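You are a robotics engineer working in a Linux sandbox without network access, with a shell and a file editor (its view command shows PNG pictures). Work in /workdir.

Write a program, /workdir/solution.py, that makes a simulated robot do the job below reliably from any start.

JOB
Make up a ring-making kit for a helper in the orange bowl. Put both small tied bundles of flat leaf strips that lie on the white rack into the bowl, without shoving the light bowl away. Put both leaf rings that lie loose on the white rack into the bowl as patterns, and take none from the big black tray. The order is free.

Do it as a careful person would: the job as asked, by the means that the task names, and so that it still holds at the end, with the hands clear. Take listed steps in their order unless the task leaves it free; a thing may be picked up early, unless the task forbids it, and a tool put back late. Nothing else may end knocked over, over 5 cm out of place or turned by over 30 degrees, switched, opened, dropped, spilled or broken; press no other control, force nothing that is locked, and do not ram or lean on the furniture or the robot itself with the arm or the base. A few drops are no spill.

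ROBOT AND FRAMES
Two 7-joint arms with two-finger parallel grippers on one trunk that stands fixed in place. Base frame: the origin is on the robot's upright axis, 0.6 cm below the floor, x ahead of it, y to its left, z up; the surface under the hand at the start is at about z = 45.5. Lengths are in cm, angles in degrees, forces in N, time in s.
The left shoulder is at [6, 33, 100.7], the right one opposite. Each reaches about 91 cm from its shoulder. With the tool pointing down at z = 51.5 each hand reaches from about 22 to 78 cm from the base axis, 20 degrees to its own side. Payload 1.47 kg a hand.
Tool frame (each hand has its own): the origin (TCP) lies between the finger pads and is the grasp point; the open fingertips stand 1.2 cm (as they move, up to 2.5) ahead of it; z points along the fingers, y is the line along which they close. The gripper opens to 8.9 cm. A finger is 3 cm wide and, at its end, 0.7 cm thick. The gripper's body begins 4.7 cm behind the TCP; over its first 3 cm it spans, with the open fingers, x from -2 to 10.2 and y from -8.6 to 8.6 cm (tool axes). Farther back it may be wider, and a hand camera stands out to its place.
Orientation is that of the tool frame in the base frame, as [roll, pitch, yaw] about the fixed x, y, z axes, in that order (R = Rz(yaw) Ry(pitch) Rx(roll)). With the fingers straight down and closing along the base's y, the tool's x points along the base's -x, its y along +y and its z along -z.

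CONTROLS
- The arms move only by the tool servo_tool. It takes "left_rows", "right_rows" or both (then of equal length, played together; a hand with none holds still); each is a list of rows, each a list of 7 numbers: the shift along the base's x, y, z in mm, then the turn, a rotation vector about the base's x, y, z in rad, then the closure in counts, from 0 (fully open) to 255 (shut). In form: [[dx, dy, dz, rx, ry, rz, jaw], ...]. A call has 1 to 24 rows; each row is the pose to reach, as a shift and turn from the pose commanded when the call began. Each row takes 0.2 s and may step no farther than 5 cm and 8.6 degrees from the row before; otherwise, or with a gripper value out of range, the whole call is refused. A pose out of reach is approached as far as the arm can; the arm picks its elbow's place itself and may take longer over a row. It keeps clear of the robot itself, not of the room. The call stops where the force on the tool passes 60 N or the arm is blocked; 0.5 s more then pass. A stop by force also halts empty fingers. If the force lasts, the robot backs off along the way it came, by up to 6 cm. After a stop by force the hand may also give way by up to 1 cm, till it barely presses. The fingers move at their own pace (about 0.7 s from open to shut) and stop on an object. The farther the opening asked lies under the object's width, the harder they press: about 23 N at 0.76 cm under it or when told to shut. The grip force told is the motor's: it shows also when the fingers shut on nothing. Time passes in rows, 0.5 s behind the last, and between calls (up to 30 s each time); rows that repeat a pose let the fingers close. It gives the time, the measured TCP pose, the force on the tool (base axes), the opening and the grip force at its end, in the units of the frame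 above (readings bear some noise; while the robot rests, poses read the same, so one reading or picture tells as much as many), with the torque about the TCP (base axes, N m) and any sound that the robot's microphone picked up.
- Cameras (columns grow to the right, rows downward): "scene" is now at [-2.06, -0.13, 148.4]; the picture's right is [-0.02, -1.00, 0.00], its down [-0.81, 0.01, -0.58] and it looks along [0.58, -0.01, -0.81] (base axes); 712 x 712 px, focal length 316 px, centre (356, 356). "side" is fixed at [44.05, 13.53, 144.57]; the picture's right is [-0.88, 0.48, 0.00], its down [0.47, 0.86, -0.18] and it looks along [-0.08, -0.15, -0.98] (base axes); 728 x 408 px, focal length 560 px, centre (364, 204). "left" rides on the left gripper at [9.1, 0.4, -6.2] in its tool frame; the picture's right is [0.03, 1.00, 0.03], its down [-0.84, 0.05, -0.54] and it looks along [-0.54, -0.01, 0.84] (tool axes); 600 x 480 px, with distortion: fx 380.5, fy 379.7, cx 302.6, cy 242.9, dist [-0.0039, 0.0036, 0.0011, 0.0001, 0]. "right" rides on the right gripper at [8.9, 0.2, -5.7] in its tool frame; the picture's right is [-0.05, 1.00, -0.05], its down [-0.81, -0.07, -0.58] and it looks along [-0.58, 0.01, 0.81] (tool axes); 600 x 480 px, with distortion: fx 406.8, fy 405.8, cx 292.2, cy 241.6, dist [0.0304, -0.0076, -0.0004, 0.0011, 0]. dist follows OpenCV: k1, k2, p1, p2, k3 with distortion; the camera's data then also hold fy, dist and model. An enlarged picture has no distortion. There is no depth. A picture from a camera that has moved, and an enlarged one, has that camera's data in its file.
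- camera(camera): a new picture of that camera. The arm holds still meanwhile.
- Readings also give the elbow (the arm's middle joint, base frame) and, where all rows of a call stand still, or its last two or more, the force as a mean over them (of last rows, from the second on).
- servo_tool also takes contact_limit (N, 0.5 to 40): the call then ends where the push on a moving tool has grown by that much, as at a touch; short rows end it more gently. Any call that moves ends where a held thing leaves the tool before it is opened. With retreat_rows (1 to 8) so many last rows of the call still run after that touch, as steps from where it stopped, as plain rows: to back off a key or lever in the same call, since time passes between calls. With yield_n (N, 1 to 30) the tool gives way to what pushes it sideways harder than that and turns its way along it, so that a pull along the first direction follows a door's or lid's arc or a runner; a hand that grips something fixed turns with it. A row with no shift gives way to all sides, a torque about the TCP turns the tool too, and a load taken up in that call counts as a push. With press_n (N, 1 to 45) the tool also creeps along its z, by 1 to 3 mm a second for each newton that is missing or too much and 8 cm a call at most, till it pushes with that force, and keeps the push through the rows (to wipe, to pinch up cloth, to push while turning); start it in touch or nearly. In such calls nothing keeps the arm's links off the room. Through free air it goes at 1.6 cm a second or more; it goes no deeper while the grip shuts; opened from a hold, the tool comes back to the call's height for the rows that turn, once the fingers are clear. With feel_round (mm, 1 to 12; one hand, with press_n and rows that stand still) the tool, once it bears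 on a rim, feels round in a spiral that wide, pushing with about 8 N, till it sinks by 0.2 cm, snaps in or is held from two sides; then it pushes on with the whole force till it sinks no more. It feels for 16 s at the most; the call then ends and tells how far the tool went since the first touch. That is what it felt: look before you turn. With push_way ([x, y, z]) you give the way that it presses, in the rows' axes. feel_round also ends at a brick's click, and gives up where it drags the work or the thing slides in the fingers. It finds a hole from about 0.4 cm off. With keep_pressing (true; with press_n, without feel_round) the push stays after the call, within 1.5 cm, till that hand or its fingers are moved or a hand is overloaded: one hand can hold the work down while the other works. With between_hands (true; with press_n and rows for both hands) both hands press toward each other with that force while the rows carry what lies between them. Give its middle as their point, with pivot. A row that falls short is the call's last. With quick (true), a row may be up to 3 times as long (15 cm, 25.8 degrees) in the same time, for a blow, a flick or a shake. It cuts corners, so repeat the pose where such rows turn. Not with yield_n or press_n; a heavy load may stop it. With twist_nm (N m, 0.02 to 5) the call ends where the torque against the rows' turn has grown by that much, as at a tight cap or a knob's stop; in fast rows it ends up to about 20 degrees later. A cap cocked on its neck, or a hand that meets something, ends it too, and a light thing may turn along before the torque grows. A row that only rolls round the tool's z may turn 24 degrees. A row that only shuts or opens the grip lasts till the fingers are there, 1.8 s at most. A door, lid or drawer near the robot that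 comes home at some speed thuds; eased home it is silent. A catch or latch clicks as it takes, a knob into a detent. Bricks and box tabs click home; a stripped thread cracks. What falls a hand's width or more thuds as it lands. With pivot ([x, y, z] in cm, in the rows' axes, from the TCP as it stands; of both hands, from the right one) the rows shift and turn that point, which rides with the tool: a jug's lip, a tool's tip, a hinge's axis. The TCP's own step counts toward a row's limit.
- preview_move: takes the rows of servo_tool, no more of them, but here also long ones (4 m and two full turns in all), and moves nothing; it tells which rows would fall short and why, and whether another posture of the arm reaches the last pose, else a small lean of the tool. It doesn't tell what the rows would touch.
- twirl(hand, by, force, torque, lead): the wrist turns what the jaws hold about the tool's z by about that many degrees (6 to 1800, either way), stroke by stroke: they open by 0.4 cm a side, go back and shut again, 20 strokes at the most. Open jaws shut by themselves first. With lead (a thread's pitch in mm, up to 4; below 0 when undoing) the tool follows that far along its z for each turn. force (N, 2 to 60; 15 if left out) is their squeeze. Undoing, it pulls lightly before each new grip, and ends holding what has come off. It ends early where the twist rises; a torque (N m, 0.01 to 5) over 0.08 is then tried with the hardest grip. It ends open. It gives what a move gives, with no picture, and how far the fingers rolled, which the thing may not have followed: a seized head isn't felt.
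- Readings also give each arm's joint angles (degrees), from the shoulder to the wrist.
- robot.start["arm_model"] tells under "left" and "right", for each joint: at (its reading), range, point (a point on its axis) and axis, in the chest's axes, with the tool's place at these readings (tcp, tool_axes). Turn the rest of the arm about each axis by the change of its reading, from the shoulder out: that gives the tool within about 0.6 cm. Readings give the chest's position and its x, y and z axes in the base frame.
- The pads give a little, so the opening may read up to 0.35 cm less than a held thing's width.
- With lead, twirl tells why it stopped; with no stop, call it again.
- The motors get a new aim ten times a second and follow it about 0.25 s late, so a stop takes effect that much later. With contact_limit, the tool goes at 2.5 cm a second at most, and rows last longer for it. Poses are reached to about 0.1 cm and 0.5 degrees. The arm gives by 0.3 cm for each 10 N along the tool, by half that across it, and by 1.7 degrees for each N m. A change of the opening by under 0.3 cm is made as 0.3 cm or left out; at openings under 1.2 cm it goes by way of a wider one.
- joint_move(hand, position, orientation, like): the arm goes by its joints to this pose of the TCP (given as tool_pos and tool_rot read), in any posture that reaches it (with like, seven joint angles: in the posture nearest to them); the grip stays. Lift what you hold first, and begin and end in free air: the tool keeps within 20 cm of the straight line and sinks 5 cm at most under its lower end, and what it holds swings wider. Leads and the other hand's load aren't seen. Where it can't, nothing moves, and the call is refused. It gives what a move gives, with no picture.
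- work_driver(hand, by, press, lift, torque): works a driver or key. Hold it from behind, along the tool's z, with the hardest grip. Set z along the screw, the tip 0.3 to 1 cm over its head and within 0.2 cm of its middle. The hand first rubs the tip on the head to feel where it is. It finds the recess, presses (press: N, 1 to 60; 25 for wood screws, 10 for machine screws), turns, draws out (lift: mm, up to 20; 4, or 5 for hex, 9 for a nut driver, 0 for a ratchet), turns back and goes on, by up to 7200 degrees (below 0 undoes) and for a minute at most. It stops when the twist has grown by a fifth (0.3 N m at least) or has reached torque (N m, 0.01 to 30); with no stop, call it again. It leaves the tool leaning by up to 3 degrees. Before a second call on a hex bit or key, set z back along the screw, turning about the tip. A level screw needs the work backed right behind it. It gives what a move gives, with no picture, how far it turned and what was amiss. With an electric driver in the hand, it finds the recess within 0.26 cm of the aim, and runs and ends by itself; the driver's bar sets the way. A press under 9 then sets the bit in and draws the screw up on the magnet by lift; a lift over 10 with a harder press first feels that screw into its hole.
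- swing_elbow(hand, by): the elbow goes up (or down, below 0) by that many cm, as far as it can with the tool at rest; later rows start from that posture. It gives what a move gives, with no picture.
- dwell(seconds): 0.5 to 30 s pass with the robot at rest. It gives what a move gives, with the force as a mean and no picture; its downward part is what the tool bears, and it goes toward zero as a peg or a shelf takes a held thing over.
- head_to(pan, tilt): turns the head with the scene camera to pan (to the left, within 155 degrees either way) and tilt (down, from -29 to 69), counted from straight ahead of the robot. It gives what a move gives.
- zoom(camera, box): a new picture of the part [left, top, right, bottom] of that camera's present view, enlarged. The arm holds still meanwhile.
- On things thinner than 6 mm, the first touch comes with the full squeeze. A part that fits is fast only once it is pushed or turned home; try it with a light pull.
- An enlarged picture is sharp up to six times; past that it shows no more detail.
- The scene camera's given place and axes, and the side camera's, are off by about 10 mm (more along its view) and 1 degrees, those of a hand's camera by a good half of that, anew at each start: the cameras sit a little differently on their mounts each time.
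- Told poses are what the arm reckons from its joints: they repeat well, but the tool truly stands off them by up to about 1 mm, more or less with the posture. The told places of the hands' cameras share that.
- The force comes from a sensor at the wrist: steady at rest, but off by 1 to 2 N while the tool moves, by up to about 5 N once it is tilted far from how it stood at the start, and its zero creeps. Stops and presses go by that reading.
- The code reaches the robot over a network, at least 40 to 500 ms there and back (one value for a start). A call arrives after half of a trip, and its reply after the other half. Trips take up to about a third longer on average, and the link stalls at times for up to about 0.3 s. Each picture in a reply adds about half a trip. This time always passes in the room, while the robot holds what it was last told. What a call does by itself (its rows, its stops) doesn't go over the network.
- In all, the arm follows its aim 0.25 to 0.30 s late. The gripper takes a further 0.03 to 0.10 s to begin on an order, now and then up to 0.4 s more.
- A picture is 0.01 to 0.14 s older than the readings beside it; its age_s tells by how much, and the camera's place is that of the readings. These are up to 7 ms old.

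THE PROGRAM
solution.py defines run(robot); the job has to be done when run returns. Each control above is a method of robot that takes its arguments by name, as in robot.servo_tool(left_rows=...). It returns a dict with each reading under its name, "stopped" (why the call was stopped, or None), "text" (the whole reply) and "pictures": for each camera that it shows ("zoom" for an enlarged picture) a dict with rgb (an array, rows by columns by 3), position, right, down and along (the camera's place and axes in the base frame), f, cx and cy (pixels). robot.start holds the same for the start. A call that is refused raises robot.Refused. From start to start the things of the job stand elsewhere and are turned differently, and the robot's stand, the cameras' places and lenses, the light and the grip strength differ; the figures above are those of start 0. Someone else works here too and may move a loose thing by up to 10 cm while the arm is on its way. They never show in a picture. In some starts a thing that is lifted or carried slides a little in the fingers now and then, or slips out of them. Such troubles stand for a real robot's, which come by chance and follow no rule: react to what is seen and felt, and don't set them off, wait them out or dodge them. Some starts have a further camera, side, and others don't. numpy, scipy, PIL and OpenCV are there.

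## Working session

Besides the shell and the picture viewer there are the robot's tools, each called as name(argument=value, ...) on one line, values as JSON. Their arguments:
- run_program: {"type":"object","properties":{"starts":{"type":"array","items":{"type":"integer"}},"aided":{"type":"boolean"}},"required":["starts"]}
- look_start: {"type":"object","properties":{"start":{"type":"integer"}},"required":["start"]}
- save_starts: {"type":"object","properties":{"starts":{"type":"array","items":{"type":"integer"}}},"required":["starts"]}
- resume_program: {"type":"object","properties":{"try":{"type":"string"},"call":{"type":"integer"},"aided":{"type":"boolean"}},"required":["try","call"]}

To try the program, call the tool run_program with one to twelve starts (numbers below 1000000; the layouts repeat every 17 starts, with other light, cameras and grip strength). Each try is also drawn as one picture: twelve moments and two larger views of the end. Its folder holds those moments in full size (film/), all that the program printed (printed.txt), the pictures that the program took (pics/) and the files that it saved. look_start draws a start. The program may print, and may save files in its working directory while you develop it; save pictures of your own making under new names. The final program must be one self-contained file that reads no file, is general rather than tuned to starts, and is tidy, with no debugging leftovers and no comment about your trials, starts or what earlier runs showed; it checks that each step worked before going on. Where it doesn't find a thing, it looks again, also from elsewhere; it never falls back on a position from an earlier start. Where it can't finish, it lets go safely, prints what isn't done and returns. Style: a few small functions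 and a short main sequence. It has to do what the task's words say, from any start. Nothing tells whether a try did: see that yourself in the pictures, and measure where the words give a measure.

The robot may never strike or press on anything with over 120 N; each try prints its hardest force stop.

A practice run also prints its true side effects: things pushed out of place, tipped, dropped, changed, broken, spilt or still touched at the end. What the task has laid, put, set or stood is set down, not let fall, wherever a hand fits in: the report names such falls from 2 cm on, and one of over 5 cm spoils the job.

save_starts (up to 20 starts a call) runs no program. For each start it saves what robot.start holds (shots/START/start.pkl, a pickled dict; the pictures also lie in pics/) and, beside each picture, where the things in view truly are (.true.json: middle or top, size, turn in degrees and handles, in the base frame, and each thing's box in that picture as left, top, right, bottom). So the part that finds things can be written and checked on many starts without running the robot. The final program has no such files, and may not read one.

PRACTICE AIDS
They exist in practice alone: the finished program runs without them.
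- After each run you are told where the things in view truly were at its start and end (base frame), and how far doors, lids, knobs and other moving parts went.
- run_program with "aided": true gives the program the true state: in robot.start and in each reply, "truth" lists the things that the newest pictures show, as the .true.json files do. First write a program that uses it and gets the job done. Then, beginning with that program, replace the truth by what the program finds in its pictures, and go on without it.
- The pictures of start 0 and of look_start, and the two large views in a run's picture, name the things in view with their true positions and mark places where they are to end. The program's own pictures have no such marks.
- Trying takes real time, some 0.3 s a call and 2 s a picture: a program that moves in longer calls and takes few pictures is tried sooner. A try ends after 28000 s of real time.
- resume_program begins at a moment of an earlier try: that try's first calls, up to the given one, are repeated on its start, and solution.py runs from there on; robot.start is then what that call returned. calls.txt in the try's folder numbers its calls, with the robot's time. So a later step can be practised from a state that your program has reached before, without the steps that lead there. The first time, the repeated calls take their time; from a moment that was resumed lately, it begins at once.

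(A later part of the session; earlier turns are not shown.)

```bash
cd /workdir; sed -n 420,820p dev/main.py
```

```text
        found = find_things(views, self)
        for kind in SIZES:
            seen = [thing for thing in found if thing.kind == kind]
            inside = [thing for thing in seen if self.contains(thing)]
            if len(inside) <= len(known[kind]):
                seen = known[kind] + [thing for thing in seen if thing not in inside]
            self.things += seen[:WANTED]

    def contains(self, thing):
        return self.from_bowl(thing.centre) < self.bowl.radius - thing.size[0] / 4

    def in_bowl(self, kind):
        return [thing for thing in self.things if thing.kind == kind and self.contains(thing)]

    def missing(self):
        return [kind for kind in SIZES for _ in range(WANTED - len(self.in_bowl(kind)))]

    def without(self, thing):
        site = copy.copy(self)
        site.things = [other for other in self.things if other is not thing]
        return site

    def cells(self, points):
        index = np.rint((points[..., :2] - self.grid[0, 0, :2]) / self.CELL).astype(int)
        return tuple(np.moveaxis(np.clip(index, 0, len(self.grid) - 1), -1, 0))

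    def past_rim(self, points):
        return (points - self.rim) @ unit(self.heading)

    def from_bowl(self, points):
        return np.linalg.norm((points - self.bowl.top)[..., :2], axis=-1)

    def over_bowl(self, points):
        return self.from_bowl(points) < self.bowl.radius

    def bowl_inside(self, points):
        return self.floor + (self.bowl.top[2] - self.floor) * np.interp(self.from_bowl(points) / self.bowl.radius, *BOWL_PROFILE)

    def in_sight(self, view, point):
        """Whether a point lies in a view with neither the tray nor the bowl's wall before it."""
        def at_height(z):
            return point + (view.eye - point) * (z - point[2]) / (view.eye[2] - point[2])

        return (sample(view.valid, view.project(point[None, None]))[0, 0] > 0.5
                and self.past_rim(at_height(self.rim[2])) < -0.2
                and self.over_bowl(at_height(self.bowl.top[2])) == self.over_bowl(point))

    def clearance(self, poses, shape):
        """For each pose, how near points that ride with the tool come to anything."""
        points = poses[:, None, :3] + shape @ tool_axes(poses).transpose(0, 2, 1)
        past, z = self.past_rim(points), points[..., 2]
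        return np.min([np.maximum(-past, z - self.rim[2] - np.clip(0.35 * past, 0, 4.5)),
                       np.maximum(self.from_bowl(points) - self.bowl.radius, z - self.bowl_inside(points)),
                       np.maximum(self.room[self.cells(points)], z - self.floor - self.TALL) - 0.5,
                       np.linalg.norm(points[..., :2], axis=-1) - TRUNK_RADIUS,
                       *(thing.distance(points) + 0.6 for thing in self.things)], axis=(0, 2))


# ---------------------------------------------------------------- rings and bundles

@dataclass(eq=False)
class Thing:
    kind: str
    centre: np.ndarray
    angles: np.ndarray  # heading, roll and pitch; a ring on its side has a roll of 90
    size: np.ndarray
    score: float = 0.0

    def points(self):
        return self.centre + (SHAPES[self.kind] * self.size / 2) @ turn(self.angles).T

    def distance(self, points):
        local = (points - self.centre) @ turn(self.angles)
        if self.kind == "ring":
            local[..., 0] = np.hypot(local[..., 0], local[..., 1])
        return np.max(abs(local) - self.size / 2, -1)

    def top_under(self, points):
        """The height of its upper face under some points; 0 beside it."""
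        normal = turn(self.angles * [1, 0, 1])[:, 2]
        middle = points - np.outer((points - self.centre) @ normal / normal[2], UP)
        return (middle[:, 2] + self.size[2] / 2) * (self.distance(middle) < 0.3)

    def resting(self, site, others=()):
        """The thing let down on the rack, or on the bowl and what is in it."""
        points, ground = self.points(), site.floor
        if site.over_bowl(self.centre):
            ground = np.max([site.bowl_inside(points), *(other.top_under(points) for other in others)], 0)
        return replace(self, centre=self.centre + UP * np.max(ground - points[:, 2]))


def likeness(views, site, thing):
    """How well a thing's silhouette, which lies just within its bounds, matches the leaf colour; 1 at best."""
    points, total, weight = replace(thing, size=0.95 * thing.size).points(), 0, 0
    neighbours = [other.points() for other in site.things if other.distance(points).min() < 4]
    for view in views:
        pixels = view.project(points)
        zoom = 9 * np.linalg.norm(thing.centre - view.eye) / view.lens[0, 0]
        shift = 10 - zoom * pixels.min(0)
        outline = zoom * pixels + shift
        leaf, seen = cv2.split(cv2.warpAffine(view.layers, np.c_[zoom * np.eye(2), shift],
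                                              np.minimum(outline.max(0) + 11, 400).astype(int)))
        shape = filled(outline, leaf.shape)
        window = cv2.blur(shape.astype(np.float32), (17, 17)) > 0.03
        for other in neighbours:
            window &= shape >= filled(zoom * view.project(other) + shift, leaf.shape)
        if thing.kind == "ring" and not site.over_bowl(thing.centre):
            shape -= cv2.erode(filled(outline[::2], leaf.shape) & filled(outline[1::2], leaf.shape), None)
        used = window & (seen > 0.99)
        if used.sum() > 200:
            spread = np.cov(cv2.GaussianBlur(shape.astype(np.float32), (0, 0), 1.1)[used], leaf[used])
            share = used.sum() / window.sum()
            total += share * spread[0, 1] / np.sqrt((spread[0, 0] + 1e-3) * (spread[1, 1] + 1e-4))
            weight += share
    return total / max(weight, 0.5 * min(len(views), 3))


def tie_clarity(views, bundle):
    """How clearly a string crosses the middle of a bundle's upper face; 1 at best."""
    top = bundle.centre + bundle.size / 2 * UP
    face = blend(views, [v.greenness for v in views], level_grid(top, 3, 0.05, bundle.angles[0])[:, 44:77:4])
    dip = ndimage.maximum_filter(ndimage.grey_closing(face, (21, 1)) - face, (7, 1))
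    return min(ndimage.gaussian_filter1d(np.median(dip, 1), 3)[20:-20].max() / 0.055, 1)


def settle(views, site, thing, freely=False):
    """Shift and turn a thing till it fits the views. Freely, a ring can also grow and a bundle rise and slope."""
    def changed(step):
        x, y, spin, rise, slope = np.r_[step, 0, 0][:5]
        size = thing.size
        if thing.kind == "ring":
            size = size * np.clip(1 + rise / 8, 0.93, 1.17)
            rise = (size[2] - thing.size[2]) / 2
        return replace(thing, centre=thing.centre + [x, y, rise], size=size,
                       angles=thing.angles + np.array([spin, 0, slope]) * 100 / size[0])

    free = 3 if not freely else 4 if thing.kind == "ring" else 5
    fit = minimize(lambda step: -likeness(views, site, changed(step)), np.zeros(free), method="Nelder-Mead",
                   options={"initial_simplex": 0.2 * free * (np.eye(free + 1, free) - 0.2),
                            "xatol": 0.05, "fatol": 0.003, "maxfev": 10 * free ** 2})
    return replace(changed(fit.x), score=-fit.fun)


def refind(view, site, thing, freely=False):
    """A thing as one close view shows it. A bundle needs its string in the middle, if that is in the picture."""
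    seen = settle([view], site, thing, freely)
    if thing.kind == "bundle" and view.project(thing.centre + thing.size / 2 * UP)[1] < 0.92 * len(view.rgb):
        seen.score *= tie_clarity([view], seen)
    return seen


def stances(kind, size):
    """A thing in all its headings, for each way that it can lie, and how much doubt that way deserves."""
    def turned(roll, step):
        return [Thing(kind, np.zeros(3), np.array([heading, roll, 0.0]), size) for heading in range(0, 180, step)]

    return [(turned(0, 180), 0), (turned(90, 30), 0.08)] if kind == "ring" else [(turned(0, 6), 0)]


def rough_places(views, site, shapes):
    """Where on the open rack and in the bowl the footprint of one of the shapes matches the leaf colour."""
    cell, model = 0.25, shapes[0]
    grid = level_grid(site.centre + 0.6 * model.size * UP, 42, cell)
    grid[site.over_bowl(grid), 2] = replace(model, centre=site.bowl.top).resting(site).centre[2]
    leaf = blend(views, [view.layers[..., 0] for view in views], grid) * (site.past_rim(grid) < 2)
    open_rack = (site.past_rim(grid) < 0.5) & (site.room[site.cells(grid)] > 0)
    scores = []
    for shape in shapes:
        beyond = shape.distance(level_grid(np.zeros(3), model.size[0] / 2 + 2, cell))
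        wall = (beyond < 0.2) & ((beyond > -0.5) | (len(shapes) > 1))
        air = ~wall & (beyond < 1.5) & (abs(beyond) > 0.9)
        scores.append(cv2.filter2D(leaf, -1, wall / wall.sum() - air / air.sum()) * open_rack)
    best, which = np.max(scores, 0), np.argmax(scores, 0)
    peaks = map(tuple, np.argwhere((best == ndimage.maximum_filter(best, 13)) & (best > 0.02)))
    return [replace(shapes[which[at]], centre=grid[at]).resting(site)
            for at in sorted(peaks, key=lambda at: -best[at])[:12 if model.kind == "ring" else 4]]


def fits(views, site, guess):
    """The things that a rough guess may be: a ring of some size, or a tied bundle that lies flat or propped up."""
    if guess.kind == "ring":
        for spin in (0, 90) if guess.angles[1] else (0,):  # on its side, a ring looks much the same crosswise
            yield settle(views, site, replace(guess, angles=guess.angles + [spin, 0, 0]), freely=True)
        return
    for propped in (False, True):
        guess = settle(views, site, replace(guess, centre=guess.centre + propped * UP), freely=propped)
        guess.score = guess.score * tie_clarity(views, guess) - 0.05 * propped
        yield guess
        if guess.score > 0.75:
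            return


def find_things(views, site):
    """The bundles and rings on the open rack and in the bowl, the surest of each kind first."""
    def apart(thing):
        return all(other.distance(thing.centre) > 0.8 for other in found)

    found = []
    for kind in ("bundle", "ring"):
        fitted = []
        for shapes, doubt in stances(kind, SIZES[kind] * site.bowl.radius / 10):
            for guess in filter(apart, rough_places(views, site, shapes)):
                clear = [view for view in views if site.in_sight(view, guess.centre)]
                if len(clear) >= 2:
                    fitted += [replace(thing, score=thing.score - doubt) for thing in fits(clear, site, guess)]
        for thing in sorted(fitted, key=lambda t: -t.score):
            if thing.score > 0.56 and apart(thing):
                found.append(thing)
            elif thing.score > 0.45 and apart(thing): dbg("   (weak", thing.kind, thing.centre.round(1), thing.angles.round(), round(thing.score, 2), ")") #DBG
    return found


# ---------------------------------------------------------------- the arms

def hand_shape(opening):
    """Points on the outside of the fingers, the gripper's body and its camera, in the tool frame."""
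    def chain(*points):
        return np.concatenate([np.linspace(a, b, 5) for a, b in zip(points, points[1:])])

    lead, half = tip_lead(opening), opening / 2
    knuckle = np.array([0.8, 5.6 + 0.36 * opening, -3.8 - 0.38 * opening])
    side = chain((1.5, half, lead), (1.5, half + 0.7, lead), (1.5, half + 1.3, lead - 2), (1.5, half + 1.3, lead - 4.3),
                 knuckle, knuckle - 3 * UP, (3.8, 4.4, -15), (5, 5, -26))
    camera = chain((-5.7, 1.7, -8.5), (-2.4, 1.7, -4.7), (11, 1.7, -4.7), (11, 1.7, -10.5))
    half_hand = np.concatenate([side, side * [0, 1, 1], side * [-1, 1, 1], camera])
    return np.concatenate([half_hand, half_hand * [1, -1, 1]])


def backed_off(poses, distance):
    return poses - np.asarray(distance)[..., None] * (tool_axes(poses)[..., 2] @ np.eye(3, 6))


def raised(pose, z):
    return backed_off(pose, (pose[2] - z) / tool_axes(pose)[2, 2])


def steps(stops, length):
    """Poses in short steps along some stops, without the first."""
    legs = []
    for a, b in zip(stops, stops[1:]):
        count = max(np.linalg.norm(b[:3] - a[:3]) / length, np.linalg.norm(b[3:] - a[3:]) / 6.5, 1)
        legs.append(np.linspace(a, b, int(np.ceil(count)) + 1)[1:])
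    return np.concatenate(legs)


class Arm:
    def __init__(self, robot, side):
        self.robot, self.side, self.reading = robot, side, robot.start
        self.sign = 1 if side == "left" else -1
        self.shoulder = np.array([6.0, 33.0 * self.sign, 100.7])
        self.asked_opening, self.mount, self.white = FULL_OPENING, None, None
        self.tried = []  # the poses chosen since a thing last got into the bowl

    def read(self, name):
        return self.reading[f"{self.side}_{name}"]

    @property
    def pose(self):
        axes = Rotation.from_euler("xyz", self.read("tool_rot"), degrees=True).as_matrix()
        return np.r_[self.read("tool_pos"), angles_of(axes * [1, -1, -1])]

    def holds(self):
        """Whether the fingers bear on a thing. A ring's push is faint and unsteady, so they feel a few times."""
        for _ in range(3):
            if self.read("grip_force") > 0.35:
                return self.read("opening") > 1.5
            self.reading = self.robot.dwell(seconds=0.5)
        return False

    def twist(self, poses):
        return self.sign * wrap(bearing(poses[..., :3] - self.shoulder) - poses[..., 3])

    def strain(self, poses):
        """0 for an easy pose, 1 and more where the arm is stretched or cramped, or its wrist bent or twisted far."""
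        along = tool_axes(poses)[..., 2]
        wrist = poses[..., :3] - 24.7 * along
        span = wrist - self.shoulder
        axial, radial = np.sum(span * along, -1), np.linalg.norm(np.cross(span, along), axis=-1) - 7.6
        excess = [(np.hypot(axial, radial) - 59) / 3, (33 - np.linalg.norm(wrist[..., :2], axis=-1)) / 5,
                  (50 - np.degrees(np.arctan2(radial, axial))) / 30,
                  (abs(self.twist(poses) - 60) - 50) / 80, (abs(self.twist(poses)) - 150) / 15]
        return np.sum(np.maximum(excess, 0) ** 2, 0)

    def unwound(self, stops):
        """The present pose and the stops, with headings that don't wind the wrist past its end."""
        stops = np.array([self.pose, *stops])
        stops[:, 3] = bearing(stops[:, :3] - self.shoulder) - self.sign * self.twist(stops)
        return stops

    def rows(self, poses):
        turns = Rotation.from_matrix(tool_axes(poses) @ tool_axes(self.pose).T).as_rotvec()
        jaw = np.clip(255 * (1 - self.asked_opening / FULL_OPENING), 0, 255)
        return {f"{self.side}_rows": np.c_[10 * (poses - self.pose)[:, :3], turns, np.full(len(poses), jaw)].tolist()}

    def can_go(self, stops):
        path = steps(self.unwound(stops), 4)
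        text = self.robot.preview_move(**self.rows(path[::-(len(path) // 24 + 1)][::-1]))["text"]
        dbg("preview", text[:200]) #DBG
        return "would fall short" not in text

    def go(self, *stops, opening=None, step=4.5, **limits):
        """Move along the stops; raises Trouble where the move is cut short."""
        if opening is not None:
            self.asked_opening = opening
        path = steps(self.unwound(stops), step)
        for first in range(0, len(path), 24):
            self.reading = self.robot.servo_tool(**self.rows(path[first:first + 24]), **limits)
            dbg_move(self, path[first:first + 24][-1]) #DBG
            if self.reading["stopped"]:
                raise Trouble(self.reading["stopped"])
        if np.any(abs(wrap(self.pose - path[-1])) > [1.2, 1.2, 1.2, 8, 8, 8]):
            raise FellShort(f"the {self.side} arm fell short of its goal")

    def set_fingers(self, opening):
        self.go(self.pose, self.pose, opening=opening)

    def squeeze(self, opening):
        """Close the fingers, in short steps at the end so as not to strike a soft thing."""
        for short in (0.64, 0.32, 0):
            with contextlib.suppress(Trouble):
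                self.set_fingers(opening + short)

    def withdraw(self, z):
        """Draw the hand back along its fingers, as far as it can toward height z."""
        if self.pose[2] < z:
            with contextlib.suppress(FellShort):
                self.go(raised(self.pose, z), step=2.5)

    def let_go(self, floor):
        """Lower whatever is held till it touches, open the fingers and draw back."""
        if self.holds():
            with contextlib.suppress(Trouble):
                self.go(np.r_[self.pose[:2], floor + 3, self.pose[3:]], contact_limit=3)
            self.set_fingers(self.read("opening") + 1.2)
        self.withdraw(floor + 24)

    def swing_to(self, pose):
        """Go by the joints to a pose high over the rack, into an easy posture."""
        orientation = Rotation.from_matrix(tool_axes(pose)).as_euler("xyz", degrees=True)
        try:
            self.reading = self.robot.joint_move(hand=self.side, position=pose[:3].tolist(),
                                                 orientation=orientation.tolist(), like=EASY_POSTURE)
            dbg("  swing"); dbg_move(self, pose) #DBG
        except self.robot.Refused:
            dbg("  swing refused") #DBG
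            self.go(np.r_[self.pose[:2], pose[2], self.pose[3:]], pose)

    def park(self):
        """Go aside and up, out of the head camera's view."""
        self.swing_to(np.array([42, 45 * self.sign, 85, -100 * self.sign, 0, 0.0]))

    def picture(self):
        self.reading = self.robot.dwell(seconds=0.8)  # lets the arm come to rest
        view = View(self.robot.camera(camera=self.side)["pictures"][self.side])
        view.mask_fingers(self.pose, self.read("opening"))
        if self.mount is not None:
            view.remount(self.mount)
            view.classify(self.white)
        return view

    def look(self, eye, target, twist):
        """Take a picture of a target from a place, with about that twist of the wrist."""
        headings = bearing(eye - self.shoulder) - self.sign * np.arange(twist, 20, -5)
        along = (target - eye) / np.linalg.norm(target - eye) @ turn(np.outer(headings, [1, 0, 0]))
        poses = np.c_[np.tile(eye, (len(headings), 1)), headings, np.degrees(np.arctan2(along[:, 1], -along[:, 2])),
                      CAMERA_AIM + np.degrees(np.arcsin(along[:, 0]))]
        poses[:, :3] -= tool_axes(poses) @ CAMERA_ON_TOOL
        pose = poses[np.argmin(self.strain(poses) + 0.2 * np.arange(len(poses)))]
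        with contextlib.suppress(Trouble):
            self.go(pose, opening=FULL_OPENING)
        forearm, wrist = self.read("joint angles")[4:6]
        if forearm < -40 or wrist < -10 or np.linalg.norm(self.pose[:3] - pose[:3]) > 3:
            self.swing_to(pose)
        return self.picture()

    def survey(self, outlooks):
        """Take pictures from several places; the first time, calibrate the camera on them."""
        views = [self.look(*outlook) for outlook in outlooks]
        if self.mount is None:
            self.mount, self.white = mount_error(views), np.median([view.white() for view in views], 0)
            for view in views:
                view.remount(self.mount)
                view.classify(self.white)
        return views


# ---------------------------------------------------------------- planning

def route(arm, site, goal, shape):
    """The stops of the lowest way over the rack on which the hand and its load stay clear."""
    start, end = arm.unwound([goal])
    depth = np.r_[((end - start)[:3] @ site.back) * site.back, (end - start)[3:] / 2]
    enough = min(1, site.clearance(np.array([start, end]), shape).min()) - 0.1
    for rise, via in itertools.product((0, 1.5, 3, 5, 9, 14), ((start + end) / 2, end - depth, start + depth)):
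        stops = np.array([start, via, end])
        stops[:, 2] = np.maximum(stops[:, 2], min(start[2], end[2]) + rise)
        if site.clearance(steps(stops, 1.5), shape).min() > enough:
            return [*stops, end]
    raise OutOfReach(f"the {arm.side} hand's way is barred")
```

```bash
cd /workdir; sed -n 820,1260p dev/main.py
```

```text
def best_way(arm, site, poses, costs, hovers, shape):
    """The index of the cheapest pose that the arm can get to, and the stops up to the place over it.
    Poses like those that were tried in vain cost more."""
    def like(pose):
        return 3 * np.all(abs(wrap(poses - pose)) < [3, 3, 3, 25, 8, 8], axis=1)

    costs = costs + arm.strain(poses) + arm.strain(hovers) / 2 + sum(map(like, arm.tried))
    for _ in range(12):
        best = np.argmin(costs)
        if not costs[best] < HOPELESS:
            break
        dbg("plan", poses[best].round(1), "cost", costs[best].round(2), "strain", arm.strain(poses[best]).round(2), "twist", arm.twist(poses[best]).round()) #DBG
        with contextlib.suppress(OutOfReach):
            stops = route(arm, site, hovers[best], shape)
            if arm.can_go([*stops, poses[best]]):
                arm.tried.append(poses[best])
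                return best, stops
        costs += like(poses[best])
        costs[best] = np.inf
    raise OutOfReach("no clear way for this hand")


def crowding(clearance):
    return np.where(clearance < 0.45, np.inf, 4 * np.maximum(1.4 - clearance, 0) ** 2)


def grips(thing, holds):
    """For some holds (tool angles and a shift along the thing), the poses that straddle it
    with the fingertips just off what it rests on, and the openings for them."""
    poses = np.c_[thing.centre + holds[:, 3:] * turn(thing.angles)[:, 0], holds[:, :3]]
    axes = tool_axes(poses)
    openings = np.ptp(axes[..., 1] @ thing.points().T, axis=1) + 1.25
    lowest = 2.4 * axes[:, 2, 2] - 1.5 * abs(axes[:, 2, 0]) - (openings / 2 + 0.7) * abs(axes[:, 2, 1])
    wanted = (0.9 if thing.kind == "ring" else 0.5) - thing.size[2] / 2
    return backed_off(poses, (lowest - wanted) / axes[:, 2, 2]), openings


def plan_grip(arm, site, thing):
    """The hold, opening and way for taking a thing firmly and without touching its neighbours."""
    spins = (0, 180) if thing.kind == "bundle" else (90, 270) if thing.angles[1] else np.arange(0, 360, 15)
    shifts = np.linspace(-4, 4, 7) if thing.kind == "bundle" else [0]
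    holds = lattice(thing.angles[0] + spins, np.arange(-12, 13, 3), np.arange(-30, 43, 6), shifts)
    holds = holds[abs(holds[:, 1]) * (abs(holds[:, 2]) / 10 + abs(holds[:, 3])) < 25]  # rolled pads let a thing pivot
    poses, openings = grips(thing, holds)
    costs = abs(holds[:, 1] / 9.5) ** 3 + (holds[:, 2] / 22) ** 2 + (holds[:, 3] / 3.5) ** 2
    for i in np.flatnonzero(arm.strain(poses) < HOPELESS):
        way = backed_off(poses[i], [0, 2, 4, HOVER])
        costs[i] += crowding(min(site.clearance(way, hand_shape(openings[i])).min(),
                                 site.clearance(way[2:], Load(thing, poses[i]).shape()).min()))
    best, stops = best_way(arm, site, poses, costs, backed_off(poses, 2 * HOVER), hand_shape(FULL_OPENING))
    dbg("grip clearance", site.clearance(backed_off(poses[best], [0, 2, 4, HOVER]), hand_shape(openings[best])).round(2), "opening", openings[best].round(2), "shift", holds[best, 3].round(1)) #DBG
    return holds[best], openings[best], stops


def plan_drag(arm, site, thing):
    """For a thing that is hemmed in: the pose of the shut fingers on it, the way there, and the shift to more room."""
    shifts = np.array([length * unit(way) for length, way in lattice((2, 3.5, 5), np.arange(0, 360, 15))])
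    outline = (thing.points() - thing.centre) * [1, -1, -1]
    room = np.array([site.clearance(np.linspace(thing.centre, thing.centre + shift, 6) @ np.eye(3, 6), outline)
                     for shift in shifts])
    gains = np.where(room.min(1) > room[:, 0] - 0.1, room[:, -1] - room[:, 0] + np.minimum(shifts @ site.back, 0), 0)
    if room[0, 0] > 3.5 or gains.max() < 0.5:
        raise OutOfReach("there is no more room nearby")
    shift = shifts[np.argmax(gains)]
    over = thing.centre + (thing.size[2] / 2 + tip_lead(0) + 0.3) * UP
    ways = lattice(np.arange(0, 360, 15), (0, 0.7, 1.4))
    poses = np.c_[over + ways[:, 1:] * shift / np.linalg.norm(shift), ways[:, :1] * [1, 0, 0]]
    costs = 2 * ways[:, 1] + crowding(np.minimum(*(site.clearance(poses + np.r_[step, 0, 0, 0], hand_shape(0))
                                                   for step in (0 * shift, shift))))
    best, stops = best_way(arm, site, poses, costs, backed_off(poses, 2 * HOVER), hand_shape(FULL_OPENING))
    dbg("drag", shift.round(1), "room", room[np.argmax(gains)].round(1), "offset", ways[best]) #DBG
    return poses[best], stops, shift


def ring_slots(site, ring, toward):
    """Places with their costs: best on the bowl's bottom, to either side of a heading from its middle."""
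    for share, side in lattice((0.8, 1.15, 1.7), np.arange(-180, 180, 12)):
        centre = site.bowl.top + share * ring.size[0] * unit(toward + side)
        slot = replace(ring, centre=centre).resting(site, site.things)
        for spin in range(0, 360, 15):
            yield replace(slot, angles=ring.angles + [spin, 0, 0]), abs(abs(side) - 48) / 25


def bundle_slots(site, bundle, toward):
    """Places with their costs: beside the bowl's middle, one end at the foot of the wall
    and the other, best toward a heading, over the rings and on the rim."""
    length, width, height = bundle.size
    for turned, side, gap in lattice(np.arange(-180, 180, 5), (-1, 1), np.arange(1, 3, 0.2)):
        foot, rim = np.sqrt(np.maximum((np.array([0.77, 0.96]) * site.bowl.radius) ** 2 - (gap + width) ** 2, 1))
        slope, heading = np.arctan(0.565 * (site.bowl.top[2] - site.floor) / (foot + rim)), toward + turned
        ahead = (length * np.cos(slope) - height * np.sin(slope)) / 2 - foot
        slot = replace(bundle, centre=site.bowl.top + ahead * unit(heading) + side * (gap + width / 2) * unit(heading + 90),
                       angles=np.array([heading, 0, np.degrees(slope)])).resting(site, site.things)
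        for angles in (slot.angles, slot.angles * [1, 1, -1] + [180, 0, 0]):
            yield replace(slot, angles=angles), gap + abs(turned) / 90 + np.linalg.norm(slot.centre - bundle.centre) / 20


@dataclass
class Load:
    """A thing in the fingers, by how it lay and the pose in which it was taken."""
    thing: Thing
    pose: np.ndarray

    def carried_to(self, pose):
        spin = turn(pose[3:]) @ turn(self.pose[3:]).T
        return replace(self.thing, centre=pose[:3] + spin @ (self.thing.centre - self.pose[:3]),
                       angles=angles_of(spin @ turn(self.thing.angles)))

    def on_tool(self, scale=1):
        """Its points in the tool frame."""
        return (replace(self.thing, size=self.thing.size * scale).points() - self.pose[:3]) @ tool_axes(self.pose)

    def shape(self):
        return np.concatenate([hand_shape(self.thing.size[1]), self.on_tool()])

    def poses_for(self, slots, slack):
        """The poses that bring it just over the slots. With slack, the tool stands up by so many degrees."""
        angles = angles_of(turn([slot.angles for slot in slots]) @ turn(self.thing.angles).T @ turn(self.pose[3:]))
        eased = np.clip(angles, np.negative(slack), slack)
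        poses = np.c_[[slot.centre for slot in slots], angles - eased]
        poses[:, :3] -= tool_axes(poses) @ ((self.thing.centre - self.pose[:3]) @ tool_axes(self.pose))
        length, width, _ = self.thing.size
        poses[:, 2] += 0.15 + length / 40 + width / 2 * np.radians(np.linalg.norm(eased, axis=1))
        return poses


def carrying_lift(site, thing):
    """How far a thing has to rise to pass over the bowl's rim."""
    return max(site.bowl.top[2] + 2.5 - thing.points()[:, 2].min(), 1)


def plan_release(arm, site, load):
    """The pose in the bowl for what the hand holds, the way there, and the thing as it will lie."""
    toward = bearing(site.bowl.top - arm.shoulder) - 100 * arm.sign
    slots_for, slack = (ring_slots, (0, 10, 14)) if load.thing.kind == "ring" else (bundle_slots, (0, 18, 0))
    slots, costs = zip(*slots_for(site, load.thing, toward))
    poses, slots = np.r_[load.poses_for(slots, 0), load.poses_for(slots, slack)], 2 * slots
    heights = np.array([slot.centre[2] for slot in slots])
    costs = (np.r_[costs, np.add(costs, 0.6)] + 3 * (heights - heights.min()) + (poses[:, 5] / 45) ** 2
             + abs(arm.twist(poses) - arm.twist(arm.pose)) / 150
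             + crowding(site.clearance(poses, hand_shape(load.thing.size[1] + 0.7))))
    hovers = poses + np.outer([carrying_lift(site, slot) for slot in slots], [0, 0, 1, 0, 0, 0])
    best, stops = best_way(arm, site, poses, costs, hovers, load.shape())
    dbg("release", (slots[best].centre - site.bowl.top).round(2), slots[best].angles.round(), "toward", toward.round(), "clear", site.clearance(poses[best:best+1], hand_shape(load.thing.size[1] + 0.7)).round(2)) #DBG
    return poses[best], stops, slots[best]


# ---------------------------------------------------------------- the job

def close_look(arm, site, thing):
    """The thing as the hand sees it on its way down."""
    view, bowl = arm.picture(), site.bowl
    site.follow_bowl([view])
    seen = refind(view, site.without(thing), thing)
    dbg_thing("close look", seen) #DBG
    if seen.score < 0.4 or max(np.linalg.norm([seen.centre - thing.centre, site.bowl.top - bowl.top], axis=1)) > 1.2:
        raise Trouble(f"the {thing.kind} or the bowl is no longer where it was")
    return seen


def pick(arm, site, thing):
    """Close the fingers on a thing, checking on the way down that it still lies there."""
    hold, opening, stops = plan_grip(arm, site.without(thing), thing)
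    arm.go(*stops, opening=opening)
    for distance in (HOVER, HOVER / 2, 0):
        seen = close_look(arm, site, thing)
        arm.go(backed_off(grips(seen, hold[None])[0][0], distance), contact_limit=4)
    for share in GRIPS[thing.kind]:
        arm.squeeze(share * thing.size[1])
        if arm.holds() and arm.read("opening") < opening - 0.5 and arm.read("grip_force") < HARDEST_GRIP[thing.kind]:
            break
        arm.set_fingers(opening)
    else:
        raise Trouble(f"the fingers got no proper hold of the {thing.kind}")
    if thing.kind == "bundle" and arm.read("opening") < seen.size[1:].mean():
        seen = replace(seen, size=seen.size[[0, 2, 1]]).resting(site)  # it lies on its narrow side
    site.things.remove(thing)
    return Load(seen, arm.pose)


def draw_clear(arm, site, thing):
    """Slide a thing into the open with the shut fingertips, so that the next try can take it."""
    pose, stops, shift = plan_drag(arm, site.without(thing), thing)
    arm.go(*stops, opening=FULL_OPENING)
    close_look(arm, site, thing)
    arm.set_fingers(0)
    arm.go(pose, contact_limit=4)
    arm.go(*6 * [pose], press_n=SLIDING_PUSH[thing.kind])
    arm.go(arm.pose + np.r_[shift, 0, 0, 0], step=0.5, press_n=SLIDING_PUSH[thing.kind])
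    raise Trouble(f"the {thing.kind} had to be drawn into the open")


def take_next(arm, site):
    """Pick up the next thing: the rings from far to near, since they go under the bundles,
    then the bundles from near to far, which makes room beside the tray."""
    loose = sorted((thing for thing in site.things if not site.contains(thing)),
                   key=lambda thing: site.from_bowl(thing.centre) * (-1 if thing.kind == "ring" else 1))
    if not loose:
        raise Trouble(f"no further {site.missing()[0]} shows on the rack")
    for kind, action, thing in itertools.product(SIZES, (pick, draw_clear), loose):
        with contextlib.suppress(OutOfReach):
            if thing.kind == kind:
                return action(arm, site, thing)
    raise OutOfReach(f"the {arm.side} hand has no clear way to what is left")


def in_hand(arm, site, load, view):
    """Whether the load is felt in the fingers or, since a ring may be too soft for that, seen there."""
    view.discount_bowl(site.bowl)
    wall = arm.pose[:3] + load.on_tool([0.95, 0.95, 0.5]) @ tool_axes(arm.pose).T
    leaf, seen = sample(view.layers, view.project(wall[None]))[0].T
    dbg("   in hand", round(float(seen @ (leaf > 0.03) / max(seen.sum(), 1)), 2)) #DBG
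    return arm.holds() or (load.thing.kind == "ring" and seen @ (leaf > 0.03) > 0.75 * seen.sum())


def check_hold(arm, site, load, view):
    """Make sure that the load is still in the fingers, and that a bundle lies in them as planned."""
    if not in_hand(arm, site, load, view):
        raise Trouble(f"the {load.thing.kind} has left the fingers")
    if load.thing.kind == "bundle":
        expected = load.carried_to(arm.pose)
        seen = refind(view, site, expected, freely=True)
        dbg("   hold", round(seen.score, 2), (seen.centre - expected.centre).round(1), (seen.angles - expected.angles).round()) #DBG
        shift, swing = np.linalg.norm([seen.centre - expected.centre, seen.angles - expected.angles], axis=1)
        if seen.score < 0.4 or shift > 2.2 or swing > 15:
            raise Trouble("the bundle has shifted in the fingers")


def carry(arm, site, load):
    """Bring the load over its place in the bowl, as the bowl stands on arrival."""
    arm.go(raised(arm.pose, arm.pose[2] + carrying_lift(site, load.thing)), step=1.5)
    check_hold(arm, site, load, arm.picture())
    dbg_truth(arm, "lifted") #DBG
    for _ in range(4):
        pose, stops, slot = plan_release(arm, site, load)
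        arm.go(*stops, step=3)
        bowl, views = site.bowl, []
        for rise in (0, 16):
            arm.withdraw(arm.pose[2] + rise)
            views.append(arm.picture())
            if site.follow_bowl(views):
                break
        else:
            raise Trouble("the bowl is not under the hand")
        dbg_truth(arm, "over bowl") #DBG
        check_hold(arm, site, load, views[-1])
        shift = site.bowl.top - bowl.top
        if np.linalg.norm(shift) < 1:
            arm.go(stops[-1] + np.r_[shift, 0, 0, 0], step=3)
            return pose + np.r_[shift, 0, 0, 0], replace(slot, centre=slot.centre + shift)
    raise Trouble("the bowl does not stay in its place")


def set_down(arm, pose, width):
    """Lower the load to a pose, or till it touches just over it, let go and draw the hand out."""
    try:
        arm.go(pose, contact_limit=3)
    except Trouble:
        if np.linalg.norm(arm.pose[:3] - pose[:3]) > 2:
            raise
    dbg_look(arm, "lowered") #DBG
    arm.set_fingers(max(width, arm.read("opening")) + 0.7)
    arm.go(backed_off(arm.pose, 4), step=1)
    arm.withdraw(pose[2] + 12)


def check_bowl(arm, site, laid):
    """See from two sides that a thing lies in the bowl, and note how it and its like have settled."""
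    views = [arm.look(site.bowl.top + 32 * UP + shift * site.back, site.bowl.top - 3 * UP, 100) for shift in (-8, 8)]
    site.follow_bowl(views)
    site.things.append(laid)
    for thing in site.in_bowl(laid.kind)[::-1]:
        site.things.remove(thing)
        seen = settle(views, site, thing, freely=thing.kind == "bundle")
        dbg_thing("in bowl", seen) #DBG
        if seen.score < 0.4:
            raise Trouble(f"a {thing.kind} does not show where it was laid")
        site.things.append(seen)


def transfer(arm, site):
    """Move one thing into the bowl; if that fails with the thing in hand, put it back."""
    load = take_next(arm, site)
    try:
        pose, laid = carry(arm, site, load)
        set_down(arm, pose, laid.size[1])
    except Trouble:
        arm.withdraw(site.floor + 15)
        if in_hand(arm, site, load, arm.picture()):
            arm.go(*route(arm, site, backed_off(load.pose, HOVER), load.shape()), step=3)
            set_down(arm, load.pose, load.thing.size[1])
        raise
    check_bowl(arm, site, laid)
    arm.tried.clear()


def outlooks(bowl, heading, attempt):
    """The camera's places and aims for a survey of the rack between the bowl and the tray; each attempt has its own."""
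    ways, foot = np.array([back_of(bowl, heading), unit(heading)]), bowl.top - 0.65 * bowl.radius * UP
    over = foot + SURVEY_HEIGHT * UP + 3 * unit(137 * attempt) * (attempt > 0)
    return [(over + eye @ ways, foot + aim @ ways, twist) for eye, aim, twist in SURVEY]


def find_workplace(robot, arms):
    """Spot the bowl and the tray with the head camera, then survey the rack with the nearer hand, which goes first."""
    for attempt, pan in enumerate((None, 0, 35, -35, 70, -70)):
        for arm in arms:
            arm.park()
        if pan is not None:
            robot.head_to(pan=pan, tilt=60)
        view = View(robot.camera(camera="scene")["pictures"]["scene"])
        view.classify(view.white())
        bowl = spot_bowl(view, 49)
        if bowl:
            rim, heading = spot_tray(view, bowl)
            survey = outlooks(bowl, heading, attempt)
            arms.sort(key=lambda arm: max(np.linalg.norm(aim - arm.shoulder) for _, aim, _ in survey[-2:]))
            with contextlib.suppress(Trouble):
                return Site(arms[0].survey(survey), bowl, rim, heading)
    raise Trouble("the orange bowl and the black tray are not in sight")


def look_again(arms, site, survey, stuck):
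    """Free the hand and find the things anew. If it was stuck, change hands if possible and measure the room anew too."""
    arms[0].let_go(site.floor)
    if stuck and np.linalg.norm(site.bowl.top - arms[1].shoulder) < 86:
        arms[0].park()
        arms.reverse()
    views = arms[0].survey(survey)
    if stuck:
        site.measure(views)
    site.update(views)
    dbg_site(site, arms[0]) #DBG


def fill_bowl(arms, site):
    """Move the things one by one, and look again after any trouble."""
    bowl, setbacks, pending = site.bowl, [], None
    dbg_site(site, arms[0]) #DBG
    while site.missing():
        try:
            if pending:
                look_again(arms, site, outlooks(bowl, site.heading, len(setbacks)), isinstance(pending, OutOfReach))
            else:
                transfer(arms[0], site)
            pending = None
        except Trouble as trouble:
            setbacks.append(site.missing())
            if setbacks.count(setbacks[-1]) > PATIENCE:
                raise
            print("Looking again:", trouble)
            pending = trouble


def run(robot):
    robot = dbg_start(robot) #DBG
    arms, site = [Arm(robot, "left"), Arm(robot, "right")], None
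    try:
        site = find_workplace(robot, arms)
        fill_bowl(arms, site)
    except (Trouble, robot.Refused) as trouble:
        print("Stopping:", trouble)
        with contextlib.suppress(Trouble, robot.Refused):
            if site:
                arms[0].let_go(site.floor)
    missing = site.missing() if site else WANTED * list(SIZES)
    print(f"Not in the bowl: {', '.join(missing)}." if missing else "Both rings and both bundles are in the bowl.")
```

```bash
cd /workdir; grep -c "TEST\|DBG" solution.py; cat dev/drops.py; cat dev/dbg.py; for s in 44 45 46 48; do echo == $s; cat runs/044_start$s/printed.txt | cut -c1-220 | head -30; done
```

```text
0


# test only: let go of some loads on the way
_carry = carry
_D = {"n": {"ring": 0, "bundle": 0}}
def carry(arm, site, load):
    if "rng" not in _D:
        _D["rng"] = np.random.default_rng(int(1000 * abs(arm.mount[0]) + 100 * site.floor))
        _D["which"] = {k: _D["rng"].integers(2) for k in SIZES}
    kind = load.thing.kind; k = _D["n"][kind]; _D["n"][kind] += 1
    if k != _D["which"][kind]:
        return _carry(arm, site, load)
    share = _D["rng"].uniform(-0.5, 0.85)
    arm.go(raised(arm.pose, arm.pose[2] + min(1 + share, 1) * carrying_lift(site, load.thing)), step=1.5)
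    if share > 0:
        path = steps(arm.unwound(plan_release(arm, site, load)[1]), 3)
        arm.go(*path[:int(share * len(path)) + 1], step=3.5)
    was = arm.asked_opening
    arm.set_fingers(arm.read("opening") + 1.1); arm.set_fingers(was)
    raise Trouble("TEST DROP of the %s at %.2f" % (kind, share))


# debugging aids
import pickle as _pickle
np.set_printoptions(suppress=True, linewidth=220)
_S = {"truth": [], "log": [], "n": 0, "last": {}}

import builtins as _b
def print(*a):
    with open("log.txt", "a") as f: _b.print(*a, file=f)
    if str(a[0]).startswith(("Looking", "Stopping", "Not in", "Both")): _b.print(*a)

def dbg(*a): print(*a)

class _Spy:
    def __init__(s, robot): s._r = robot; s.start = robot.start; s.Refused = robot.Refused
    def __getattr__(s, name):
        f = getattr(s._r, name)
        def g(**kw):
            r = f(**kw); _S["n"] += 1
            if r.get("pictures"):
                if "truth" in r: _S["truth"] = r["truth"]
                _pickle.dump(dict(r, reading=_S["last"]), open("v%03d.pkl" % _S["n"], "wb"))
            elif "left_tool_pos" in r or "right_tool_pos" in r: _S["last"] = {k: v for k, v in r.items() if k != "truth"}
            return r
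        return g

def dbg_start(robot): return _Spy(robot)

def dbg_move(arm, goal):
    r = arm.reading
    snd = [v for k, v in r.items() if "sound" in k or "hear" in k]
    print("  #%d t%.0f" % (_S["n"], r["clock"]), arm.side[0], goal.round(1), "err %.2f" % np.linalg.norm(arm.pose[:3] - goal[:3]), np.round(arm.read("joint angles")).astype(int), "F", arm.read("wrist_force"), "open", arm.read("opening"), arm.read("grip_force"), r["stopped"] or "", *snd)

def _task():
    return [t for t in _S["truth"] if t["name"] in ("leaf ring", "fresh strip bundle", "orange bowl")]

def dbg_thing(tag, t):
    c = [u for u in _task() if t.kind in u["name"]]
    u = min(c, key=lambda u: np.linalg.norm(u["centre"] - t.centre)) if c else None
    print(tag, "#%d" % _S["n"], t.kind, t.centre.round(2), t.angles.round(), "score %.2f" % t.score, *(("err", (t.centre - u["centre"]).round(2), "yaw", u["yaw"], "tilt", u["tilt"]) if u else ()))

def dbg_look(arm, tag):
    if not LOOKS: return
    arm.picture(); dbg_truth(arm, tag)

def dbg_truth(arm, tag):
    p = arm.pose[:3]
    print(tag, "#%d" % _S["n"], "tcp", p, *["| %s %s yaw %s tilt %s z %s" % (t["name"][-4:], t["centre"], t["yaw"], t["tilt"], t["foot_top_z"]) for t in _task() if np.linalg.norm((t["centre"] - p)[:2]) < 6])

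def dbg_site(site, arm):
    print("SITE", arm.side, "floor %.2f" % site.floor, "bowl", site.bowl.top.round(2), round(site.bowl.radius, 2), "rim", site.rim.round(1), site.heading, "mount", arm.mount.round(2))
    for t in site.things: print("  ", t.kind, t.centre.round(2), t.angles.round(), round(t.score, 2), t.size.round(2))
    d = dict(site.__dict__); d["bowl"] = site.bowl.__dict__; d["things"] = [t.__dict__ for t in site.things]
    _pickle.dump(dict(site=d, mount=arm.mount, white=arm.white, side=arm.side), open("site%03d.pkl" % _S["n"], "wb"))
== 44
Looking again: TEST DROP of the ring at 0.18
Looking again: TEST DROP of the bundle at 0.71
Both rings and both bundles are in the bowl.
== 45
Looking again: TEST DROP of the ring at -0.19
Looking again: the bundle or the bowl is no longer where it was
Looking again: TEST DROP of the bundle at -0.39
Both rings and both bundles are in the bowl.
== 46
Looking again: TEST DROP of the ring at 0.62
Looking again: the bundle has shifted in the fingers
Looking again: TEST DROP of the bundle at 0.62
Looking again: the right hand has no clear way to what is left
Looking again: the left hand has no clear way to what is left
Looking again: the right hand has no clear way to what is left
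Looking again: the left hand has no clear way to what is left
Looking again: the right hand has no clear way to what is left
Looking again: the left hand has no clear way to what is left
Stopping: the right hand has no clear way to what is left
Not in the bowl: ring.
== 48
Looking again: stopped in row 5 (right hand): the held thing left the tool; the commanded pose is now the measured one
Looking again: TEST DROP of the bundle at 0.59
Looking again: no further bundle shows on the rack
Looking again: no further bundle shows on the rack
Looking again: no further bundle shows on the rack
Looking again: no further bundle shows on the rack
Looking again: no further bundle shows on the rack
Stopping: no further bundle shows on the rack
Not in the bowl: bundle.
```

```bash
cd /workdir; grep -n -B14 -A12 "left the tool" runs/044_start48/log.txt | grep -v preview | cut -c1-260 | head -50
```

```text
25-plan [66.5 -6.  49.  45.1 -6.  12. ] cost 0.88 strain 0.33 twist 21.0
27-grip clearance [1.49 2.11 2.92 2.87] opening 5.64 shift 0.0
28-  #38 t68 r [63.6 -7.  61.7 45.1 -6.  12. ] err 0.11 [ 39  61 -14  92  32  17 -42] F [0.1, 0.2, -0.1] open 5.61 0.0 
29-bowl now None
30-close look #40 ring [66.81 -5.87 46.84] [-10.   0.   0.] score 0.78 err [ 0.01 -0.07 -0.26] yaw -88.0 tilt 4
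31-  #41 t73 r [64.9 -6.5 55.4 45.1 -6.  12. ] err 0.10 [ 37  73 -13  81  33  16 -42] F [0.2, 0.3, 0.0] open 5.61 0.1 
32-bowl now None
33-close look #43 ring [66.84 -5.88 46.84] [-13.   0.   0.] score 0.86 err [ 0.04 -0.08 -0.26] yaw -88.0 tilt 4
34-  #44 t77 r [65.6 -6.3 52.2 45.1 -6.  12. ] err 0.05 [ 36  80 -12  73  32  16 -41] F [0.2, 0.2, 0.2] open 5.61 0.2 
35-bowl now None
36-close look #46 ring [66.75 -5.89 46.84] [-5.  0.  0.] score 0.87 err [-0.05 -0.09 -0.26] yaw -88.0 tilt 4
37-  #47 t80 r [66.3 -6.1 49.  45.1 -6.  12. ] err 0.08 [ 35  88 -13  63  31  18 -38] F [0.2, 0.5, -0.2] open 5.61 0.0 
38-  #48 t82 r [66.3 -6.  49.  45.  -6.  12. ] err 0.09 [ 35  88 -13  63  31  18 -38] F [0.0, 0.1, -0.2] open 4.4 0.0 
39:  #49 t83 r [66.3 -6.1 49.  45.  -6.1 12. ] err 0.09 [ 35  87 -13  64  31  18 -38] F [0.2, 0.3, 0.0] open 4.11 1.2 stopped in row 2 (right hand): the held thing left the tool; the commanded pose is now the measured one
40:  #50 t85 r [66.2 -6.1 49.  45.  -6.1 12. ] err 0.04 [ 35  87 -13  64  31  18 -38] F [0.1, 0.2, -0.1] open 4.05 1.3 stopped in row 2 (right hand): the held thing left the tool; the commanded pose is now the measured one
41:  #51 t87 r [64.5 -6.6 56.5 45.  -6.1 12. ] err 1.81 [ 37  74 -12  79  32  16 -41] F [0.0, 0.5, -0.2] open 3.72 0.0 stopped in row 5 (right hand): the held thing left the tool; the commanded pose is now the measured one
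42-  #52 t88 r [63.6 -6.8 60.1 45.1 -6.1 12. ] err 0.09 [ 38  64 -13  91  32  15 -42] F [0.0, 0.3, 0.0] open 3.72 0.0 
43-   in hand 0.0
44:Looking again: stopped in row 5 (right hand): the held thing left the tool; the commanded pose is now the measured one
45-  #61 t99 r [61.5 -7.4 69.1 45.1 -6.2 11.9] err 0.02 [ 42  48 -17 104  29  19 -40] F [0.1, 0.3, 0.0] open 3.72 0.0 
46-  #62 t102 r [ 41.   18.8  75.1 141.5   0.1  21.7] err 0.10 [  36   48   17   87   12   48 -102] F [-0.1, 0.2, -0.1] open 8.89 0.1 
47-  #65 t106 r [ 37.9  17.8  75.5 192.9   1.4  18.1] err 0.11 [  40   54   22   74   -7   69 -135] F [0.2, 0.1, -0.5] open 8.89 0.2 
48-  #68 t111 r [ 37.6   3.   75.4 151.4  -4.2  19.4] err 0.17 [  20   27   23  124   16   35 -125] F [0.0, 0.2, -0.2] open 8.89 0.0 
49-  #71 t115 r [ 36.1 -11.8  74.9 103.7  -6.2  24. ] err 0.06 [  -3   10   35  152   69   16 -141] F [0.2, 0.3, 0.2] open 8.89 0.0 
50-  #74 t119 r [ 44.8 -18.7  74.6 136.2 -10.4  27.8] err 0.11 [  -9   23   18  132   32   42 -158] F [-0.1, 0.1, -0.2] open 8.89 0.1 
51-  #77 t122 r [ 51.9  -6.2  75.2 170.   -0.5  20.9] err 0.13 [  12   42   16   94    2   62 -145] F [0.1, -0.1, -0.2] open 8.89 0.1 
52-  #80 t126 r [ 50.8   6.9  75.  147.3  -2.9  22.1] err 0.18 [  22   47   16   88   12   53 -121] F [0.1, 0.2, 0.0] open 8.89 0.1 
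53-  #83 t130 r [ 54.1  13.   75.7 124.5   1.5  16.1] err 0.09 [ 33  54   9  73  11  54 -92] F [-0.1, -0.1, -0.2] open 8.89 0.0 
54-  #86 t133 r [57.2  0.1 75.8 93.9 -8.6 16.2] err 0.11 [ 27  36   4 108  23  22 -84] F [-0.2, 0.7, 0.0] open 8.89 0.0 
55-  #89 t136 r [ 58.8  -9.5  74.7  73.8 -10.   26.9] err 0.15 [  2  35  24 120  43   4 -99] F [0.3, -0.4, -0.2] open 8.89 0.0 
56-  #92 t140 r [ 57.6 -19.9  74.   88.8 -10.   35.7] err 0.14 [ -29   38   37  122   43   20 -132] F [0.0, 0.3, 0.0] open 8.89 0.1 
```

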